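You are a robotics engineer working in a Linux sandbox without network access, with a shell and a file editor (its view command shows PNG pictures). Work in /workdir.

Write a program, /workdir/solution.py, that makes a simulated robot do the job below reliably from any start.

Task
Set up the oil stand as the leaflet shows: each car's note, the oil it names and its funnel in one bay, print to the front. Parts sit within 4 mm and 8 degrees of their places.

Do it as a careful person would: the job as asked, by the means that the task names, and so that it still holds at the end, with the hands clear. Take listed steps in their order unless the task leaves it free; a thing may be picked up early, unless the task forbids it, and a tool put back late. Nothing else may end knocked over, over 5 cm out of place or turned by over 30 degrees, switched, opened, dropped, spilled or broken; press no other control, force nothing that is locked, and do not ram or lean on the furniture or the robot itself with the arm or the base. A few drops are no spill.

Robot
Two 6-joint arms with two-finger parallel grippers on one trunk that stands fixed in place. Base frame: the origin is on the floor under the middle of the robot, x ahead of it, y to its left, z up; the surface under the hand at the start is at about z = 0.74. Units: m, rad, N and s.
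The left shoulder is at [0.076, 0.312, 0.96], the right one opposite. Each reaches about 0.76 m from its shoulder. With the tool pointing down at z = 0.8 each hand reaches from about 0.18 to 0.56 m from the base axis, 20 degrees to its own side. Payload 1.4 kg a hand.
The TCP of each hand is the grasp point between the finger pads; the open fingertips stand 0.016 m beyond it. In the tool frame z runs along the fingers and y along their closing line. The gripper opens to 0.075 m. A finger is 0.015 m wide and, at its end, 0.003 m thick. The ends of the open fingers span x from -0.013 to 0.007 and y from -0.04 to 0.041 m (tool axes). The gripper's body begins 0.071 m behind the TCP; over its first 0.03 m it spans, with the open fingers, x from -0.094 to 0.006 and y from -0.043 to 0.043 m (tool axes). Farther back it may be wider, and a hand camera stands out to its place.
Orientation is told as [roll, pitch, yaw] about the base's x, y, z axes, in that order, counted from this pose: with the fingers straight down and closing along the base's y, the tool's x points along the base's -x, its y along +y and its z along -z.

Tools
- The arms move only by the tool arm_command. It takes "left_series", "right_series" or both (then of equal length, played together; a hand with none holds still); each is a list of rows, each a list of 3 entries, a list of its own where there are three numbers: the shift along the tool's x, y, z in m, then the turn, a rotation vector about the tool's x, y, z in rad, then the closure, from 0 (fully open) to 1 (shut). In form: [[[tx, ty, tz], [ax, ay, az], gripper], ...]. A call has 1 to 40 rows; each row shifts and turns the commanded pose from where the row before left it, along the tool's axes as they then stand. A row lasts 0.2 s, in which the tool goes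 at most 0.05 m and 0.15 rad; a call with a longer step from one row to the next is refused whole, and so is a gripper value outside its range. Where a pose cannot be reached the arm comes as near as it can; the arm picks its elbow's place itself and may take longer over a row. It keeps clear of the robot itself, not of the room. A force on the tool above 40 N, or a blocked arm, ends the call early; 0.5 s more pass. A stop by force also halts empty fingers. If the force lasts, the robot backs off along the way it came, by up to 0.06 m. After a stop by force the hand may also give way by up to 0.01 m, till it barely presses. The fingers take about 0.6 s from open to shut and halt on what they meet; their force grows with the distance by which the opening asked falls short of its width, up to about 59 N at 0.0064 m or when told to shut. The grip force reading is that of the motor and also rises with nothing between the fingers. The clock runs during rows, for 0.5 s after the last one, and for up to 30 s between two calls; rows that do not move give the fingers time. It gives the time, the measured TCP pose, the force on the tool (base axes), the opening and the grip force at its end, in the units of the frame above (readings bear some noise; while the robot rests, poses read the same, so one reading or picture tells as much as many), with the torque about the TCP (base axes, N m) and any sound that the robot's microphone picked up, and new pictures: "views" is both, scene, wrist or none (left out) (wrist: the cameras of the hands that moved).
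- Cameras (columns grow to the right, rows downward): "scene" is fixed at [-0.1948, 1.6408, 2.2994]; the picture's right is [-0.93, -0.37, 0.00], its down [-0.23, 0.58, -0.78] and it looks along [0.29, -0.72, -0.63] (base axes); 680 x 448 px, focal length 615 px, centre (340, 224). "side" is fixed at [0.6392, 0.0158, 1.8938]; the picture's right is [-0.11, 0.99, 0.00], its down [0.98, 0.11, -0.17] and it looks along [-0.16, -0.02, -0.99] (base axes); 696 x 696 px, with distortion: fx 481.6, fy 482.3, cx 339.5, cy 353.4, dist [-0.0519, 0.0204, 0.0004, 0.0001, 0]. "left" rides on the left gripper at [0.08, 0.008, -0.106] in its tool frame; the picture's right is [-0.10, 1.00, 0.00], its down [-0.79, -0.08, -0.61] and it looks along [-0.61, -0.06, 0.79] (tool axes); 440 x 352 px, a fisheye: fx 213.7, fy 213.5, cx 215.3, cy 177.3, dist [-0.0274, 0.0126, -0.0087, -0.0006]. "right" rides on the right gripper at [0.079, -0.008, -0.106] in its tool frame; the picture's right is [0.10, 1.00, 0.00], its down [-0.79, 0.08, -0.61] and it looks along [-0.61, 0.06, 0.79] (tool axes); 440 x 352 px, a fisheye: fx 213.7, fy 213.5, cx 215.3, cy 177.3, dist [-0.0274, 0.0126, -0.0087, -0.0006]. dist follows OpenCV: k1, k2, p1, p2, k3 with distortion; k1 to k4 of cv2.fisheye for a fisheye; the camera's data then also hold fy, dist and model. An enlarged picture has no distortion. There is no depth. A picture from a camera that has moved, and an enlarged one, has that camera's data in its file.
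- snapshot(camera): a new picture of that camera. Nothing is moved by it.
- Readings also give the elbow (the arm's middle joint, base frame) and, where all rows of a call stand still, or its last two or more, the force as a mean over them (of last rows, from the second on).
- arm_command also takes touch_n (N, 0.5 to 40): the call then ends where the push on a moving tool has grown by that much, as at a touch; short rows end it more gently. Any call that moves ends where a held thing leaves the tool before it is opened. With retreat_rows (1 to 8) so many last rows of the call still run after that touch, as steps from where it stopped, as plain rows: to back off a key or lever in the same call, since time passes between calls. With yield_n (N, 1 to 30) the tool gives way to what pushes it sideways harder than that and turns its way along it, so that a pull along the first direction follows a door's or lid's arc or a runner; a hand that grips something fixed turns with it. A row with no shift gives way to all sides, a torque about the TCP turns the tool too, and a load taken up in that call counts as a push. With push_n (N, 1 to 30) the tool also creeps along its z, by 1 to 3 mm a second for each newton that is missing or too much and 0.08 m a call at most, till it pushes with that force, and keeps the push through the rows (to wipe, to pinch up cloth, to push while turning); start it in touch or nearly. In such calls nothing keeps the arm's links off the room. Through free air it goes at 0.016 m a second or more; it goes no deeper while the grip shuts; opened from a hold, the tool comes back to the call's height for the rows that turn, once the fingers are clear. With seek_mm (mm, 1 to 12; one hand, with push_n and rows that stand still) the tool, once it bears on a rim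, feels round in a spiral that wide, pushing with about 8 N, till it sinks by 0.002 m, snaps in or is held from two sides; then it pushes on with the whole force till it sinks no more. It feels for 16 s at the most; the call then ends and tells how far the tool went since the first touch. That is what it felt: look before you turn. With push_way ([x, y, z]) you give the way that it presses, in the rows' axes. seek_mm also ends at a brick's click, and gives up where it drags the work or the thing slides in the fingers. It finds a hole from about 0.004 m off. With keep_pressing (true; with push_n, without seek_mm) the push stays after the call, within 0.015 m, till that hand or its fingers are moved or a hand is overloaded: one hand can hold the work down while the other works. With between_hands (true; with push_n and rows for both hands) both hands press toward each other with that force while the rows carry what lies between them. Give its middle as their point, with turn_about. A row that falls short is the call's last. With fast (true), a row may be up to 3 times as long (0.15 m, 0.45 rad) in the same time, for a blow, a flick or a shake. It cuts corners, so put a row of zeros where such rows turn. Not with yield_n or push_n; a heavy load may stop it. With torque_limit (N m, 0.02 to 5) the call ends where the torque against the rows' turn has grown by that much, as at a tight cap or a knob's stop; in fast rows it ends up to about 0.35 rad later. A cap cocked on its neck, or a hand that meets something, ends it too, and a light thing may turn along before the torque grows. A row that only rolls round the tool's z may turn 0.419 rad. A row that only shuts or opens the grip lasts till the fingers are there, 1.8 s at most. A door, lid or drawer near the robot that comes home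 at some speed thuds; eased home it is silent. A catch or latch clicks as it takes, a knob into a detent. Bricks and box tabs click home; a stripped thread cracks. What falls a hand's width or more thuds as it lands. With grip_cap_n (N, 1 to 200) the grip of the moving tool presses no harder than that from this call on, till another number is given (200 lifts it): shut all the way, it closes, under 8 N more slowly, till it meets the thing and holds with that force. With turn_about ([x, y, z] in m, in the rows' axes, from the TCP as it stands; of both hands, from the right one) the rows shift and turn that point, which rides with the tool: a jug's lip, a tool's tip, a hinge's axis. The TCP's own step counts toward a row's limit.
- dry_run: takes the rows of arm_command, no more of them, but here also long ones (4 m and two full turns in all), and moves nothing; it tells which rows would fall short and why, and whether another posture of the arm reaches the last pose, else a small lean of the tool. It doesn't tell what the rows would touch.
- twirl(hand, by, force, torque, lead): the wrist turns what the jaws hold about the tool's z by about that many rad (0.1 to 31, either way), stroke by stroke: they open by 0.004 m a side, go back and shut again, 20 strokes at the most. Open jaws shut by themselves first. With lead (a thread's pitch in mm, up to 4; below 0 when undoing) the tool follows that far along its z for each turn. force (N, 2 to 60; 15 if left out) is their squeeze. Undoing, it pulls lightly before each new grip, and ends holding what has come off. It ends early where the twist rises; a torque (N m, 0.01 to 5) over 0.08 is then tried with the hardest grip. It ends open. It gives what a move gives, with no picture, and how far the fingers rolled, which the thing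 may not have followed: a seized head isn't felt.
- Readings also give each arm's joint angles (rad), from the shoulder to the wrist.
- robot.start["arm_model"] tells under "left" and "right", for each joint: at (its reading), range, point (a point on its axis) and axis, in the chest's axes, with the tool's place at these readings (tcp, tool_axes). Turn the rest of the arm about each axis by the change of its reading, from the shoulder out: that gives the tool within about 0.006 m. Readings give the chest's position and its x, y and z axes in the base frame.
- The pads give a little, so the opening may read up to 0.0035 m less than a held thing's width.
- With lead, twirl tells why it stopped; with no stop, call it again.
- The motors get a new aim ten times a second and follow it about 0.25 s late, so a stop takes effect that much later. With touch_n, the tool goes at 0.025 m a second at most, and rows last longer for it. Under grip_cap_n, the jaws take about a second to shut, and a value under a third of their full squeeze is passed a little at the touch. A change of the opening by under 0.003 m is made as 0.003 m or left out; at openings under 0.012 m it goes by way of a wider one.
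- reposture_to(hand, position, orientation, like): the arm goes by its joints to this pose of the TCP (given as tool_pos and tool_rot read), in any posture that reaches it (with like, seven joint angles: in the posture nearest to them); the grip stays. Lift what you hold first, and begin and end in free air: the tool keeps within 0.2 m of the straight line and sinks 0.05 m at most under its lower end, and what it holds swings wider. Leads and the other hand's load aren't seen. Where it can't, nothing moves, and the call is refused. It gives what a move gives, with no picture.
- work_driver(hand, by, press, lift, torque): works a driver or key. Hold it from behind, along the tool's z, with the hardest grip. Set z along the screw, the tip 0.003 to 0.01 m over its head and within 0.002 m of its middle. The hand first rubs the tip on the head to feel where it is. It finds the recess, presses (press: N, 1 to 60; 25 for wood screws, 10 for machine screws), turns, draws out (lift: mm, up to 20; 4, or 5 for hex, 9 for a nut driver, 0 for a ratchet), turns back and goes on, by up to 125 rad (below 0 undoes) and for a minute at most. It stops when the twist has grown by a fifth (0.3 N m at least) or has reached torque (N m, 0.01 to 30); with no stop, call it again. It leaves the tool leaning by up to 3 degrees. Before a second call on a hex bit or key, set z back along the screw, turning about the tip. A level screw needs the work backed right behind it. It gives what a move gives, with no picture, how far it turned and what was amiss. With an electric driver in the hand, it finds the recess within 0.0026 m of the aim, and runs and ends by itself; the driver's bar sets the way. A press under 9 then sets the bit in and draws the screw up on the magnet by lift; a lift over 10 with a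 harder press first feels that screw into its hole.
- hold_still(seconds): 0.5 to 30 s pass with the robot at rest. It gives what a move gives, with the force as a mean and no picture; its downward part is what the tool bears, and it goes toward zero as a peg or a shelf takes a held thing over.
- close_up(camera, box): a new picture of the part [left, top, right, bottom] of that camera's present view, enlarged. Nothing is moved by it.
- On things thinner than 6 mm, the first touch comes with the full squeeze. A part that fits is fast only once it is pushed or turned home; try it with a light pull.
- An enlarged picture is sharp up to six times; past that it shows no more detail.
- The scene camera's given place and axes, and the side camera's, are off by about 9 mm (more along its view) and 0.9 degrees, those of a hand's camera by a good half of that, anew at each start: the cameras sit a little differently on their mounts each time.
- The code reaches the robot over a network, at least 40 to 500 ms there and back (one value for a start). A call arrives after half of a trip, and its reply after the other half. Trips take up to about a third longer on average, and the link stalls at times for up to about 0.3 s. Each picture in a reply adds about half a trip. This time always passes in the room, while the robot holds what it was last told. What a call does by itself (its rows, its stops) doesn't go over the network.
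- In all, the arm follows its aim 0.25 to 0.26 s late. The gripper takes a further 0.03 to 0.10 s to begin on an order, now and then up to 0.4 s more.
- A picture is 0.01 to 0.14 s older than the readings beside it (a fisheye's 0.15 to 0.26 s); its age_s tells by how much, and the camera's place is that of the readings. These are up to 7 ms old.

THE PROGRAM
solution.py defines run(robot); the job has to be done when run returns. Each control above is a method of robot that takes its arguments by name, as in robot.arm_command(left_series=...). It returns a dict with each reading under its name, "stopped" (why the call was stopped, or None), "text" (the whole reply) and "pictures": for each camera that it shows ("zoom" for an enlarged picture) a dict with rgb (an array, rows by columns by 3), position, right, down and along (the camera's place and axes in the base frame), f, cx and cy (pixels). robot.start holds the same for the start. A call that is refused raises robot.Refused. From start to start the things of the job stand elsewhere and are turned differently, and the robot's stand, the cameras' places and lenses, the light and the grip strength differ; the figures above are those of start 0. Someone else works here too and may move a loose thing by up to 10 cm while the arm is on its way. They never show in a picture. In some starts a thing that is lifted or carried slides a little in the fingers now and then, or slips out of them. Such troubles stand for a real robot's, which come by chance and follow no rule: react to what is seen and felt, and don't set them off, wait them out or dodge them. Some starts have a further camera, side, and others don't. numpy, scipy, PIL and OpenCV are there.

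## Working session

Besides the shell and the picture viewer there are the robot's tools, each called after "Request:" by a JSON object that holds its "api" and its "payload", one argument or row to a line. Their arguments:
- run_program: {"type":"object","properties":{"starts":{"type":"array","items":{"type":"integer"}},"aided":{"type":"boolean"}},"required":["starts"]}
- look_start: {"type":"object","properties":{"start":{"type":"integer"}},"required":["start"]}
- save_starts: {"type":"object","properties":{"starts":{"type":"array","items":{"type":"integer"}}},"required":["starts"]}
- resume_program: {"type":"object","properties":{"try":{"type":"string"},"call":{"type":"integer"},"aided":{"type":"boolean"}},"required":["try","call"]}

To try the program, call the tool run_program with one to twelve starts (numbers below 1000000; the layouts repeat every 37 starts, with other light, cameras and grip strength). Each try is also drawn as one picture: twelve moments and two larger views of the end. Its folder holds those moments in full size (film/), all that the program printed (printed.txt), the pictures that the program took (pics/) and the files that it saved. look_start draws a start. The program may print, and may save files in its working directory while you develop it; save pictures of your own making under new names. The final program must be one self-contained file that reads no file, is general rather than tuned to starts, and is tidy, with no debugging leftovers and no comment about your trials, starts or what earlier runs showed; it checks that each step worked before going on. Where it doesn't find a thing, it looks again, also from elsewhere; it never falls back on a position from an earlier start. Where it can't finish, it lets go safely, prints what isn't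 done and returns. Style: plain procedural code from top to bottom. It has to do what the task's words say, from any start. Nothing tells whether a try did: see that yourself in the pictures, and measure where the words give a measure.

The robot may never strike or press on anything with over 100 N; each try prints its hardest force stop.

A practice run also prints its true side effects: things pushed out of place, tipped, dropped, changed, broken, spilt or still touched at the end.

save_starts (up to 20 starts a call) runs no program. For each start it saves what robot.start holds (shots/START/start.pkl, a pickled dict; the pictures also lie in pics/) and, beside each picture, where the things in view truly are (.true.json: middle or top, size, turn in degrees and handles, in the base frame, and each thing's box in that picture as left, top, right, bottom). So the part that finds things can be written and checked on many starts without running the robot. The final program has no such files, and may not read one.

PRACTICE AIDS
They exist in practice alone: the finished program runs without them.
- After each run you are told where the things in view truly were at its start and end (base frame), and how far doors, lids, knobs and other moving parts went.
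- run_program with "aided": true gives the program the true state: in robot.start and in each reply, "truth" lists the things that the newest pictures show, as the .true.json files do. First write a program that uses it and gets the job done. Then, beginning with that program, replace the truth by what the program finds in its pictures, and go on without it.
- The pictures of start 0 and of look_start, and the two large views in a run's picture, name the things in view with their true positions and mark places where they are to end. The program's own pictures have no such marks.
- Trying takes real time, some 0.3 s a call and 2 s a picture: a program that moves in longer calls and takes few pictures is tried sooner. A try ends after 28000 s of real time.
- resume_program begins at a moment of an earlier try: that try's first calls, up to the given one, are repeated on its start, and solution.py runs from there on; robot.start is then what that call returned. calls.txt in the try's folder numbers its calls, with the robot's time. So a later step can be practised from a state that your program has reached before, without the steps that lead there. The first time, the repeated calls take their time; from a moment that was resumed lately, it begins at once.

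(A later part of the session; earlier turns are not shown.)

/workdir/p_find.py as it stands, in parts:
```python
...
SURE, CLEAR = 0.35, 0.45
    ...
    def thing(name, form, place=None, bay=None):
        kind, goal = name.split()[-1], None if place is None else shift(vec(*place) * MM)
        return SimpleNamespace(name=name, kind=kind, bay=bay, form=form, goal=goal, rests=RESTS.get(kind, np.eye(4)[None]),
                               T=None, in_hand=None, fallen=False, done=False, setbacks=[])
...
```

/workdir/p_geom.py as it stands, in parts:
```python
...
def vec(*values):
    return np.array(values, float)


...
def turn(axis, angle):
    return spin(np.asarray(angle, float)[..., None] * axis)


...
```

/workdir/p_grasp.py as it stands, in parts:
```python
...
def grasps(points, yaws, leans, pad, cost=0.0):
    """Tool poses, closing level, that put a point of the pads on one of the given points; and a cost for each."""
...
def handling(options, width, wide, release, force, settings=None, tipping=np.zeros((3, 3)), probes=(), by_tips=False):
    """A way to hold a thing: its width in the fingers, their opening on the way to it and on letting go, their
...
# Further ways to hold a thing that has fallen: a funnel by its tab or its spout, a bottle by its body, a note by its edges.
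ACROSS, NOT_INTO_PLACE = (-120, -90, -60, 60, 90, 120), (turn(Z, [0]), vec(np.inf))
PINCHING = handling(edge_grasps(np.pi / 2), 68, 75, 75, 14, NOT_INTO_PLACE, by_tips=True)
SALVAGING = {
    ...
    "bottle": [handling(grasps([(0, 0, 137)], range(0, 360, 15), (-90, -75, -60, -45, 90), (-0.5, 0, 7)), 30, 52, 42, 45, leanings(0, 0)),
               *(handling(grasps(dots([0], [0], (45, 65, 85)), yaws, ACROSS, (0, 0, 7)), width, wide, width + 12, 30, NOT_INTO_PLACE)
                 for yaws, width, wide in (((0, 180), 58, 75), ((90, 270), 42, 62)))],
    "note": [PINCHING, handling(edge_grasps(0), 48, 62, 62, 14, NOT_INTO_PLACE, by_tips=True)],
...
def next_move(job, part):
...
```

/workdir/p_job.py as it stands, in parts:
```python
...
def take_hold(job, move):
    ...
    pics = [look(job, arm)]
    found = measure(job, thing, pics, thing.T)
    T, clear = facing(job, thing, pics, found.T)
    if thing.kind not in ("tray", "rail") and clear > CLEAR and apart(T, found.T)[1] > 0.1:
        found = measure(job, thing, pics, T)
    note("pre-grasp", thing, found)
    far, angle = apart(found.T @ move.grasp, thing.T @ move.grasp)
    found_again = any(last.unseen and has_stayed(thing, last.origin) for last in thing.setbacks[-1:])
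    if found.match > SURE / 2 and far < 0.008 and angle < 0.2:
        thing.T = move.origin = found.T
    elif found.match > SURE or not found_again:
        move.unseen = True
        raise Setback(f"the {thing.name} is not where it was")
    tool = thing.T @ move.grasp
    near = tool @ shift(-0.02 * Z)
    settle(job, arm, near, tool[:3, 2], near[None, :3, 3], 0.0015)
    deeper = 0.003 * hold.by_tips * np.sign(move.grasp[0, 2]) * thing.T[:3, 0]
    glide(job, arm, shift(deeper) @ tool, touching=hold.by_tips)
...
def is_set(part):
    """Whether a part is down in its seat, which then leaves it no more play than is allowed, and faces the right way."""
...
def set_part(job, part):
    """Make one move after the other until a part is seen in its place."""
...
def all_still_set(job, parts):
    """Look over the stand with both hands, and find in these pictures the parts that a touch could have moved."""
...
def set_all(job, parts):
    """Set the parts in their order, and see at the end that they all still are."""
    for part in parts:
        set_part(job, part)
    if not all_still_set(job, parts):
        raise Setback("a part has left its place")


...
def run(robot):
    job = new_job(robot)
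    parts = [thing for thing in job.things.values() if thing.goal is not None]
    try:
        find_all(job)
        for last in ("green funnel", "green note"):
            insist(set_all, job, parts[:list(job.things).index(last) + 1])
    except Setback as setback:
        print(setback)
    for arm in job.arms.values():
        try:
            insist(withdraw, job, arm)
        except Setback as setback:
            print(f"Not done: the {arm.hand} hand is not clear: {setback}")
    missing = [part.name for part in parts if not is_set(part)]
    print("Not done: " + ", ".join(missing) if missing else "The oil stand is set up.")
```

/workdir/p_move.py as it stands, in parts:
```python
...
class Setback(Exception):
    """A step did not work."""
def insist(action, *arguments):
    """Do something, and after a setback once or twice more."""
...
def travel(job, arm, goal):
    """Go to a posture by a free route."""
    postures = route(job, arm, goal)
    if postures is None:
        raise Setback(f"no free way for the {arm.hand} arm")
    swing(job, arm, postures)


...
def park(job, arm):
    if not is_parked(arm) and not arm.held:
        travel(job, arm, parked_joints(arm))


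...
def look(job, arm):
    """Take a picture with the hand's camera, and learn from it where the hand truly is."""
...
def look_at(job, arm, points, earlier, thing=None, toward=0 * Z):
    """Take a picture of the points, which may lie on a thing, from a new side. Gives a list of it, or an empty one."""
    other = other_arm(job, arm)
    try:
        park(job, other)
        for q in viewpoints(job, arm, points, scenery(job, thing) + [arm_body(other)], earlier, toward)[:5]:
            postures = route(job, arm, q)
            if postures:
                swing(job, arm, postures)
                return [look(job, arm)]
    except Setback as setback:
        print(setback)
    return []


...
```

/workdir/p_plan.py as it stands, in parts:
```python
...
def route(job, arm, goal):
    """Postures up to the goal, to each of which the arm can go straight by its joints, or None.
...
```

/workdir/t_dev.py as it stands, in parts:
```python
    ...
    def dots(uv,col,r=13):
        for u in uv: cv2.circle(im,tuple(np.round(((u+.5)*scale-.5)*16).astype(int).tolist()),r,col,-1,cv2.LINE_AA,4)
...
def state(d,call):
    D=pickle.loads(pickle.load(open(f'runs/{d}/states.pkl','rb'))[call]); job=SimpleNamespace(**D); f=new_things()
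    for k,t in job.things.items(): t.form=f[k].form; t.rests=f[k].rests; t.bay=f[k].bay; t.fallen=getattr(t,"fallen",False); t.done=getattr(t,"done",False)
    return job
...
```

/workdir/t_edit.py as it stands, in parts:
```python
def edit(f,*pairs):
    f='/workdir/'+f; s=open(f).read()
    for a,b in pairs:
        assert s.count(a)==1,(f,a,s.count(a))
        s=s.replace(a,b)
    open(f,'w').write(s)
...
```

```bash
cd /workdir && cat d_base.py d_a.py d_r.py t25.py t23.py t_edit.py pr
```

```text
import pickle,time,sys,traceback,copy
np.set_printoptions(precision=1,suppress=True,linewidth=190)
DBG=SimpleNamespace(calls=0,truth={},S=None,job=None,log=[],clock=0,reply=None,busy=None)
def _sb(s,m): Exception.__init__(s,m); s.args=('SETBACK call %d '%DBG.calls+m,)
Setback.__init__=_sb
def mmdeg(T):
    d=unstep(T); return np.concatenate([d[...,:3]*1e3,np.degrees(d[...,3:])],-1)
class Spy:
    def __init__(s,r): s.r=r; s.start=r.start; s.Refused=r.Refused; s.take(r.start)
    def take(s,rep):
        for t in rep.get('truth',None) or []:
            o=DBG.truth.get(t['name'])
            if o and DBG.S is not None and 'centre' in t and t['name'] not in (DBG.busy,'measuring glass'):
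                d=np.linalg.norm(vec(*t['centre'])-o['centre']); a=abs((t.get('yaw',0)-o.get('yaw',0)+180)%360-180)
                if d>0.004 or a>3: print('MOVED',DBG.calls,t['name'],(vec(*o['centre'])-DBG.S)*1e3,o.get('yaw'),'at',o['at'],'->',(vec(*t['centre'])-DBG.S)*1e3,t.get('yaw'),t.get('tilt'))
            DBG.truth[t['name']]=dict(t,at=DBG.calls)
        if DBG.S is None and 'orange oil note' in DBG.truth:
            n=DBG.truth['orange oil note']['centre']; DBG.S=vec(n[0]+0.0255,n[1]-0.215,0.74)
        DBG.clock=rep.get('clock',DBG.clock); DBG.reply=rep
    def __getattr__(s,k):
        def f(**kw):
            rep=getattr(s.r,k)(**kw); DBG.calls+=1; s.take(rep)
            if rep.get('stopped'): print('   STOP call',DBG.calls,rep['stopped'])
            return rep
        return f
def true_name(thing):
    w=thing.name.split()
    return {'note':w[0]+' oil note','bottle':'small %s oil bottle'%w[0],'funnel':'small '+thing.name}.get(thing.kind,thing.name)
def true_of(thing):
    t=DBG.truth.get(true_name(thing))
    if t is None or DBG.S is None: return ''
    return 'true %s yaw %.0f tilt %s%s'%((vec(*t['centre'])-DBG.S)*1e3,t['yaw'],t.get('tilt',0),'' if t['at']>=DBG.calls-1 else ' OLD')
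def centre_of(thing,T):
    p=thing.form['skin']; return apply(T,((p.min(0)+p.max(0))/2)[None])[0]*1e3
def note(tag,thing,found=None,arm=None,tool=None):
    out='%3d %5.0f %-9s %-13s'%(DBG.calls,DBG.clock,tag,thing.name)
    if found is not None:
        out+=' m %.2f/%.2f/%d at %s r %s'%(found.match,found.met,found.count,centre_of(thing,found.T),mmdeg(found.T)[3:])
        if arm is not None: out+=' d %s stand %.2f'%(mmdeg(inv(arm.pic.tool)@found.T@inv(thing.in_hand)),arm.pic.met)
        out+=' '+true_of(thing)
    if tool is not None:
        T=tool_at(arm,arm.q); out+=' miss %s %s w %.1f F %s g %.0f'%((T-tool)[:3,3]*1e3,mmdeg(T@inv(tool))[3:],arm.width*1e3,vec(*DBG.reply[arm.hand+'_contact_force']),DBG.reply[arm.hand+'_grasp_force'])
    print(out)
    if tag=='gripped': DBG.busy=true_name(thing)
    if tag=='find': DBG.busy=None
    if found is not None:
        pic=max((a.pic for a in DBG.job.arms.values()),key=lambda p:p.n)
        DBG.log.append((tag,thing.name,found.T,thing.T,pic,{k:t.T for k,t in DBG.job.things.items()},true_of(thing)))
_look=look
def look(job,arm):
    p=_look(job,arm); p.n=DBG.calls; return p
def save(job,name):
    pickle.dump({k:v for k,v in vars(job).items() if k!='robot'}|dict(calls=DBG.calls,S=DBG.S),open(name,'wb'))
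def show(m):
    G=m.grasp; t=m.thing
    k='twist' if m.hold is TWISTING else 'drag' if m.hold is DRAGGING else 'stop' if not in_stand(t,m.target) else 'set'
    print('PLAN call %d %s %s w%.0f cost %.1f'%(DBG.calls,t.name,k,m.hold.width*1e3,m.cost),m.arm.hand,'yaw %.0f lean %.0f y %.0f'%(np.degrees(np.arctan2(-G[0,1],G[1,1])),np.degrees(np.arcsin(-G[2,0])),apply(G,vec(0,0,.016)[None])[0,1]*1e3),'to',mmdeg(m.target))
    DBG.states[DBG.calls]=pickle.dumps(slim(DBG.job))
DBG.states={}
def slim(job):
    d={k:v for k,v in vars(job).items() if k not in('robot','pics','move')}
    d['things']={k:SimpleNamespace(**{**vars(t),'form':None,'setbacks':[]}) for k,t in job.things.items()}
    return d|dict(calls=DBG.calls,S=DBG.S)
def restore(job,path,call):
    d=pickle.loads(pickle.load(open(path,'rb'))[call]); DBG.S=d.pop('S'); DBG.calls=d.pop('calls')
    for k,t in d['things'].items(): t.form=job.things[k].form; t.rests=job.things[k].rests; t.bay=job.things[k].bay; t.fallen=getattr(t,"fallen",False); t.done=getattr(t,"done",False)
    vars(job).update(d)
_send=send
DBG.moves=[]
def send(job,arm,poses,**o):
    q0=aimed_joints(arm)
    try: return _send(job,arm,poses,**o)
    finally: DBG.moves.append((DBG.calls,arm.hand,inverse(arm.hand,np.array(poses))[0],q0,arm.q,arm.held and arm.held.name,arm.sag))
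def finish(job):
    pickle.dump(DBG.log,open('log.pkl','wb')); pickle.dump(DBG.moves,open('moves.pkl','wb')); pickle.dump(DBG.states,open('states.pkl','wb')); pickle.dump(getattr(job,'pics',None),open('survey_pics.pkl','wb'))

_glide=glide
def glide(job,arm,*stops,**o):
    _glide(job,arm,*stops,**o)
    if DBG.verbose: print('      glide',DBG.calls,(tool_at(arm,arm.q)-stops[-1])[:3,3]*1e3,np.degrees(arm.sag).round(2).tolist())
DBG.verbose=False
_run=run
_new_job=new_job
def new_job(robot):
    DBG.job=_new_job(robot); return DBG.job
def run(robot):
    try: _run(Spy(robot))
    except Exception: traceback.print_exc(file=sys.stdout)
    finish(DBG.job)
    print('CPU %.0f CLOCK %.0f CALLS %d'%(time.process_time(),DBG.clock,DBG.calls))
def run(robot):
    job=DBG.job=SimpleNamespace(robot=Spy(robot),things=new_things(),move=None)
    restore(job,'/workdir/runs/%s/states.pkl'%RESUME[0],RESUME[1])
    try:
        insist(set_all,job,[t for t in job.things.values() if t.goal is not None])
        for a in job.arms.values(): withdraw(job,a)
    except Exception: traceback.print_exc(file=sys.stdout)
    finish(job)
    print('CPU %.0f CLOCK %.0f'%(time.process_time(),DBG.clock))
for d,c,nm in (('037_start104',404,'green bottle'),('037_start100',579,'blue bottle')):
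    job=state(d,c); job.searching=False; t=job.things[nm]; print(nm,cen(t,t.T),'axis',t.T[:3,2],'x',t.T[:3,0],job.trunk[:3,3])
    ways=[CARRYING['bottle'],*SALVAGING['bottle']]
    ways+=[handling(grasps(dots([0],[0],(25,45,65,85)),yaws,[s*l for s in(-1,1) for l in range(30,151,15)],(0,0,7)),w,wide,w+12,30,NOT_INTO_PLACE) for yaws,w,wide in (((0,180),58,75),((90,270),42,62))]
    ways+=[handling(grasps([(0,0,137)],range(0,360,15),(-150,-135,-120,-105,105,120,135,150),(-.5,0,7)),30,52,42,45,NOT_INTO_PLACE)]
    for h in ways:
        g=grasp_costs(job,t,h,t.T)
        print(' w%.0f n %d'%(h.width*1e3,len(h.grasps)),[np.isfinite(reach_costs(a,h,t.T,LIFT)[1]).sum() for a in job.arms.values()],np.isfinite(g).sum(),g.min())
        for a in job.arms.values():
            q,c=reach_costs(a,h,t.T,LIFT)
            for k in np.flatnonzero(np.isfinite(c))[:3]: print('      ',a.hand,(t.T@h.grasps[k])[:3,2],nearest(job,a,q[0,k],hand_balls(h.wide)))
M=pickle.load(open('runs/037_start102/moves.pkl','rb'))
job=state('037_start102',312); job.move=None; a=job.arms['left']
a.q=[m for m in M if m[0]==315][0][4]; a.width=.075
job.arms['right'].q=parked_joints(job.arms['right'])
print(np.degrees(a.q), tool_at(a,a.q)[:3,3]*1e3, nearest(job,a,a.q))
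for s in (False,True):
    job.searching=s
    print(s,(room(a,a.q[None],obstacles(job,a),own_balls(a))*1e3).round())
    t0=time.time(); r=route(job,a,parked_joints(a)); print(r and len(r),time.time()-t0)
M=pickle.load(open('runs/037_start105/moves.pkl','rb'))
job=state('037_start105',192); a=job.arms['right']; t=job.things['green bottle']
for m in M:
    if m[0] in (202,): 
        a.held=t; t.in_hand=inv(tool_at(a,m[4]))@t.T; a.width=.03
    if m[0] in (203,204,205):
        for q in m[2][::2]: print(m[0],(tool_at(a,q-m[6])[:3,3]*1e3).round(),nearest(job,a,q-m[6]))
        print('end',np.degrees(m[4]-m[2][-1]+m[6]))
M=pickle.load(open('runs/037_start104/moves.pkl','rb'))
job=state('037_start104',174); a=job.arms['right']; a.width=.075
for m in M:
    if m[0] in (178,179):
        for q in m[2][::3]: print(m[0],(tool_at(a,q-m[6])[:3,3]*1e3).round(),nearest(job,a,q-m[6]))
        print('end',np.degrees(m[4]-m[2][-1]+m[6]),nearest(job,a,m[4]),tool_at(a,m[4]).round(2))
def edit(f,*pairs):
    f='/workdir/'+f; s=open(f).read()
    for a,b in pairs:
        assert s.count(a)==1,(f,a,s.count(a))
        s=s.replace(a,b)
    open(f,'w').write(s)
def swap(f,a,b,new):
    f='/workdir/'+f; s=open(f).read(); i=s.index(a); j=s.index(b,i+1) if b else len(s)
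    open(f,'w').write(s[:i]+new+s[j:])
#!/bin/bash
# pr run [grep pattern]
grep -v "^ *File\|^    \|Traceback\|^\.$\|^$\|^====" /workdir/runs/$1/printed.txt | grep -E "${2:-.}" | grep -v measuring | sed 's/  */ /g; s/\[ /[/g; s/ \]/]/g; s/\. / /g' | cut -c1-200
```

```bash
cd /workdir && mkdir -p bak2 && cp p_*.py bak2/ && cat > t4e.py <<'EOF'
from t_edit import *
edit('p_move.py',
('''    """Go to a posture by a free route."""
    postures = route(job, arm, goal)
''','''    """Go to a posture by a free route, if need be through the room that is left to a thing that has not been found."""
    postures = route(job, arm, goal) or route(SimpleNamespace(**{**vars(job), "searching": False}), arm, goal)
'''),
('''                return [look(job, arm)]
    except Setback as setback:
''','''                return [look(job, arm)]
        park(job, arm)
    except Setback as setback:
'''))
edit('p_job.py',
('''    if found.match > SURE / 2 and far < 0.008 and angle < 0.2:
''','''    if (found.match > SURE / 2 or found.met > 0.7 and found.count > 40) and far < 0.008 and angle < 0.2:
'''),
('''    for part in parts:
        set_part(job, part)
    if not all_still_set(job, parts):
        raise Setback("a part has left its place")
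''','''    for checks in range(4):
        for part in parts:
            insist(set_part, job, part)
        if checks == 3 or all_still_set(job, parts):
            return
'''),
('''            insist(set_all, job, parts[:list(job.things).index(last) + 1])
''','''            set_all(job, parts[:list(job.things).index(last) + 1])
'''))
edit('p_grasp.py',
('''               *(handling(grasps(dots([0], [0], (45, 65, 85)), yaws, ACROSS, (0, 0, 7)), width, wide, width + 12, 30, NOT_INTO_PLACE)
''','''               handling(grasps([(0, 0, 137)], range(0, 360, 30), (105, 120, 135, 150), (-0.5, 0, 7)), 30, 52, 42, 45, NOT_INTO_PLACE),
               *(handling(grasps(dots([0], [0], (25, 45, 65, 85)), yaws, ASLANT, (0, 0, 7)), width, wide, width + 12, 30, NOT_INTO_PLACE)
'''),
('''ACROSS, NOT_INTO_PLACE = (-120, -90, -60, 60, 90, 120), (turn(Z, [0]), vec(np.inf))
''','''ACROSS, ASLANT = (-120, -90, -60, 60, 90, 120), (*range(-150, -29, 15), *range(30, 151, 15))
NOT_INTO_PLACE = turn(Z, [0]), vec(np.inf)
'''))
EOF
python t4e.py && cat t18.py && cat t_dev.py
```

```text
def desc(m):
    G=m.grasp; k='twist' if m.hold is TWISTING else ''
    return '%sw%.0f %s %.1f dir %s -> %s up %.1f'%(k,m.hold.width*1e3,m.arm.hand[0],m.cost,(m.origin@G)[:3,2].round(1),cen(m.thing,m.target).round(),m.target[2,2])
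def trial(call,nm,T,tag):
    job=state('030_start41',call); job.searching=False; t=job.things[nm]; t.T=T; t.fallen=True; t0=time.time(); out=[]
    g=gaps(scenery(job,t)[1:],skin_balls(t,T)).min()
    if g<0: return
    for _ in range(7):
        m=next_move(job,t); out.append(desc(m))
        if not np.isfinite(m.cost): break
        m.thing.T=m.target
        if is_set(t): break
    print('OK ' if is_set(t) else 'BAD',nm,tag,cen(t,T).round(),'gap %.0f'%(g*1e3),'axis',T[:3,2].round(1),'%.0fs\n      '%(time.time()-t0),'\n       '.join(out),flush=True)
rng=np.random.default_rng(int(sys.argv[2]))
kind=sys.argv[1]
for n in range(int(sys.argv[3])):
    rests=RESTS[kind]; k=rng.integers(kind=='bottle',len(rests)); R=rests[k]
    nm='grey bottle' if kind=='bottle' else 'blue funnel'
    th=new_things()[nm]; R=shift(-middle_of(th,R)*(1,1,0))@R
    p=vec(rng.uniform(-.22,.1),rng.uniform(-.27,.2),0)
    trial(235 if kind=='bottle' else 127,nm,shift(p)@turn(Z,rng.uniform(0,6.28))@R,'rest %d'%k)
import pickle,glob,json,time,sys
from PIL import Image
np.set_printoptions(precision=2,suppress=True,linewidth=170)
def draw(pic,items=(),scale=2,others=(),mask=False,pts=(),gamma=1):
    im=cv2.resize(pic.rgb,None,fx=scale,fy=scale,interpolation=cv2.INTER_CUBIC)
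    if gamma!=1: im=((im/255.)**gamma*255).astype('u1')
    if mask:
        m=cv2.resize(pic.free,im.shape[1::-1],interpolation=cv2.INTER_NEAREST); im[m==0,2]=np.maximum(im[m==0,2],110)
    def dots(uv,col,r=13):
        for u in uv: cv2.circle(im,tuple(np.round(((u+.5)*scale-.5)*16).astype(int).tolist()),r,col,-1,cv2.LINE_AA,4)
    for form,T,col in items: dots(seen_edges(pic,form,T,others)[1],col)
    for P,col in pts: dots(project(pic,P),col,20)
    return im
def label(im,t):
    cv2.putText(im,t,(3,14),0,0.45,(0,0,0),3);cv2.putText(im,t,(3,14),0,0.45,(255,255,0),1); return im
def sheet(ims,cols=2,out='v/a.png'):
    h=max(i.shape[0] for i in ims);w=max(i.shape[1] for i in ims); cols=min(cols,len(ims))
    o=np.zeros((h*((len(ims)+cols-1)//cols),w*cols,3),'u1')
    for k,i in enumerate(ims): o[h*(k//cols):,w*(k%cols):][:i.shape[0],:i.shape[1]]=i
    Image.fromarray(o).save('/workdir/'+out)
def mmdeg(T):
    d=unstep(T); return np.concatenate([d[...,:3]*1e3,np.degrees(d[...,3:])],-1)
def true_things(tr,S=None):
    if S is None:
        n=tr['orange oil note']['centre']; S=vec(n[0]+0.0255,n[1]-0.215,0.74)
    out={}
    for name,t in tr.items():
        c=vec(*t['centre'])-S; w=name.split()
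        if name=='drip tray': k='drip tray'
        elif name=='funnel rail': k='funnel rail'
        elif w[-1]=='note': k=w[0]+' note'
        elif name.endswith('oil bottle'): k=w[1]+' bottle'
        elif w[-1]=='funnel': k=w[1]+' funnel'
        else: continue
        if w[-1]=='funnel':
            sx=0.04*(1 if t['yaw']>90 else -1)*0; ax=unit(vec(0,-0.987,0.16)); T=shift([c[0],-0.163,0.0055])@turn(X,np.pi/2-0.16)@turn(Z,np.pi+(0.3 if t['yaw']>90 else -0.3))
        else: T=shift(c-t['size'][2]/2*Z)@turn(Z,np.radians(t['yaw']+90))
        out[k]=T
    out['note rack']=shift([-.0255,.215,0]); out['red bottle']=shift([.21,.262,0])
    return out,S
def box_pts(T,s,n=40):
    P=[]
    for ax in range(3):
        for a in (-1,1):
            for b in (-1,1):
                q=np.zeros((n,3)); q[:,ax]=np.linspace(-1,1,n); q[:,(ax+1)%3]=a; q[:,(ax+2)%3]=b; P.append(s[:3]+q*s[3:6])
    return apply(T,np.vstack(P))
def surveys(): return [(d,pickle.load(open(d,'rb'))) for d in sorted(glob.glob('runs/01[12]_start*/survey.pkl'))]
def rect(p,T,us,vs,ax=(1,2),at=0):
    U,V=np.meshgrid(us,vs); P=np.full(U.shape+(3,),float(at)); P[...,ax[0]]=U; P[...,ax[1]]=V
    return cv2.remap(p.rgb,project(p,apply(T,P*MM)).astype('f4'),None,cv2.INTER_CUBIC)
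def job_of(D):
    job=SimpleNamespace(arms=D['arms'],things=new_things(),surveyed=True); job.trunk=trunk_pose(job); return job
def ideal(s):
    import truthlib
    tt,S=true_things(truthlib.truth(s)); st=truthlib.start(s)
    job=SimpleNamespace(arms={h:new_arm(st,h) for h in SIDE},things=new_things(),surveyed=True,trunk=shift(-S))
    for a in job.arms.values(): a.model[:3]=AHEAD-S
    for k,T in tt.items(): job.things[k].T=T
    if len(tt)<13: print('missing',set(job.things)-set(tt))
    return job,S
def gdesc(thing,G):
    return 'yaw %.0f lean %.0f y %.0f'%(np.degrees(np.arctan2(-G[0,1],G[1,1])),np.degrees(np.arcsin(-G[2,0])),apply(G,vec(0,0,.016)[None])[0,1]*1e3)
def why(job,t,T,opening,sel=None):
    K=HANDLING[t.kind]; names=['bench','rig','shelf','leaf','leaf0','leaf2','leaf20','stand','beam']+[o.name for o in job.things.values() if o.T is not None and o is not t]
    for arm in job.arms.values():
        tools=T@K.grasps; h=clear_height(t,T)
        q,sl=joints_for(arm,np.array([tools,tools@shift(-STAND_OFF*Z),shift(h*Z)@tools]))
        for k in range(len(tools)):
            if sel and not sel(K.grasps[k],k): continue
            if sl[:,k].min()<-.15: continue
            b=arm_balls(arm,q[:,k],hand_balls(opening)); g=np.array([gaps([B],b) for B in scenery(job,t)]); tip=np.r_[np.zeros(13,bool),hand_balls(opening)[:,2]>-.025]
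            out=''
            for m in (tip,~tip):
                gg=np.where(m,g,1); i=np.unravel_index(gg.argmin(),gg.shape); out+=' | %.1f %s w%d %s'%(gg.min()*1e3,names[i[0]],i[1],i[2] if i[2]<13 else (hand_balls(opening)[i[2]-13]*1e3).round())
            print(arm.hand[0],gdesc(t,K.grasps[k]),'slack',sl[:,k],np.degrees(q[0,k]).round(),out)
def all_surveys():
    out=[]
    for d,D in surveys():
        job=job_of(D); job.pics=D['pics']
        for k,T in true_things(D['truth'])[0].items(): job.things[k].T=T
        out.append((d,job))
    for d in sorted(glob.glob('runs/*/surveyed.pkl')): out.append((d,SimpleNamespace(**pickle.load(open(d,'rb')))))
    return out
def logs(p,c):
    r,g,b=np.moveaxis(np.log(c/p.bench+.05),-1,0); return np.stack([r-g,b-g,g],-1)
def scene(poses):
    job=SimpleNamespace(things=new_things(),trunk=shift(-AHEAD),searching=False)
    for k,T in poses.items(): job.things[k].T=T
    return job
def cen(t,T): p=apply(T,t.form['skin']); return ((p.min(0)+p.max(0))/2*1e3).round(1)
def load(d): return pickle.load(open(f'runs/{d}/log.pkl','rb'))
def state(d,call):
    D=pickle.loads(pickle.load(open(f'runs/{d}/states.pkl','rb'))[call]); job=SimpleNamespace(**D); f=new_things()
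    for k,t in job.things.items(): t.form=f[k].form; t.rests=f[k].rests; t.bay=f[k].bay; t.fallen=getattr(t,"fallen",False); t.done=getattr(t,"done",False)
    return job
def nearest(job,arm,q,own=None):
    own=own_balls(arm) if own is None else own
    names=['bench','rig','shelf','leaf','leaf0','leaf2','leaf20','stand','beam']+[o.name for o in job.things.values() if o.T is not None and not (arm.held and o.name==arm.held.name)]
    b=arm_balls(arm,q,own); g=np.array([gaps([B],b) for B in scenery(job,arm.held)]); i=np.unravel_index(g.argmin(),g.shape)
    return '%.1f %s %s room %.1f'%(g.min()*1e3,names[i[0]],i[1] if i[1]<13 else (own[i[1]-13]*1e3).round(),1e3*room(arm,q,scenery(job,arm.held),own).min())
```

```bash
cd /workdir && cat > t4e.py <<'EOF'
from t_edit import *
edit('p_grasp.py',
('''range(0, 360, 30), (105, 120, 135, 150), (-0.5, 0, 7))''','''range(0, 360, 30), ASLANT[:4] + ASLANT[-4:], (-0.5, 0, 7))'''))
EOF
python t4e.py
cat > t26.py <<'EOF'
for d,c,nm in (('037_start104',404,'green bottle'),('037_start100',579,'blue bottle')):
    job=state(d,c); job.searching=False; t=job.things[nm]; t0=time.time()
    for _ in range(5):
        m=next_move(job,t); print(nm,'w%.0f'%(m.hold.width*1e3),m.arm.hand,m.cost,cen(m.thing,m.target),m.target[2,2],time.time()-t0,flush=True)
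        if not np.isfinite(m.cost): break
        m.thing.T=m.target
        if is_set(t): break
EOF
(timeout 500 ./mk t26.py > o26.txt 2>&1 &) ; timeout 500 ./mk t18.py bottle 5 8 2>&1 | cut -c1-150; cat o26.txt
```

```text
OK  grey bottle rest 1 [-197.  206.   21.] gap 30 axis [-0.6 -0.8  0. ] 12s
       w58 l 4.7 dir [ 0.3  0.4 -0.9] -> [-145.  117.   21.] up 0.0
       w30 l 0.8 dir [-0.  -0.4 -0.9] -> [-10.  78.  83.] up 1.0
OK  grey bottle rest 4 [   0. -245.   29.] gap 30 axis [-0.3  0.9  0. ] 2s
       w30 r 0.9 dir [ 0.6 -0.1 -0.8] -> [-10.  78.  83.] up 1.0
OK  grey bottle rest 4 [  66. -244.   29.] gap 30 axis [-0.9  0.4  0. ] 7s
       w30 r 3.9 dir [ 0.7 -0.1 -0.7] -> [-145.   75.   73.] up 1.0
       w30 l 0.3 dir [-0.  -0.4 -0.9] -> [-10.  78.  83.] up 1.0
green bottle w42 right 8.169691248260449 [-190.   27.   29.] 2.220446049250313e-16 6.542231798171997
green bottle w30 left 1.6718336116181218 [-10.5 -78.   83.4] 1.0 7.133318901062012
blue bottle w30 left 7.0077500476261685 [-235. -102.   29.] 2.220446049250313e-16 6.475028991699219
blue bottle w30 right 1.1656548952376107 [-10.5   0.   83.4] 1.0 8.966919422149658
```

```bash
cd /workdir && ./mk sol d_base.py d_a.py && wc -l solution.py
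```

```text
2112 solution.py
```

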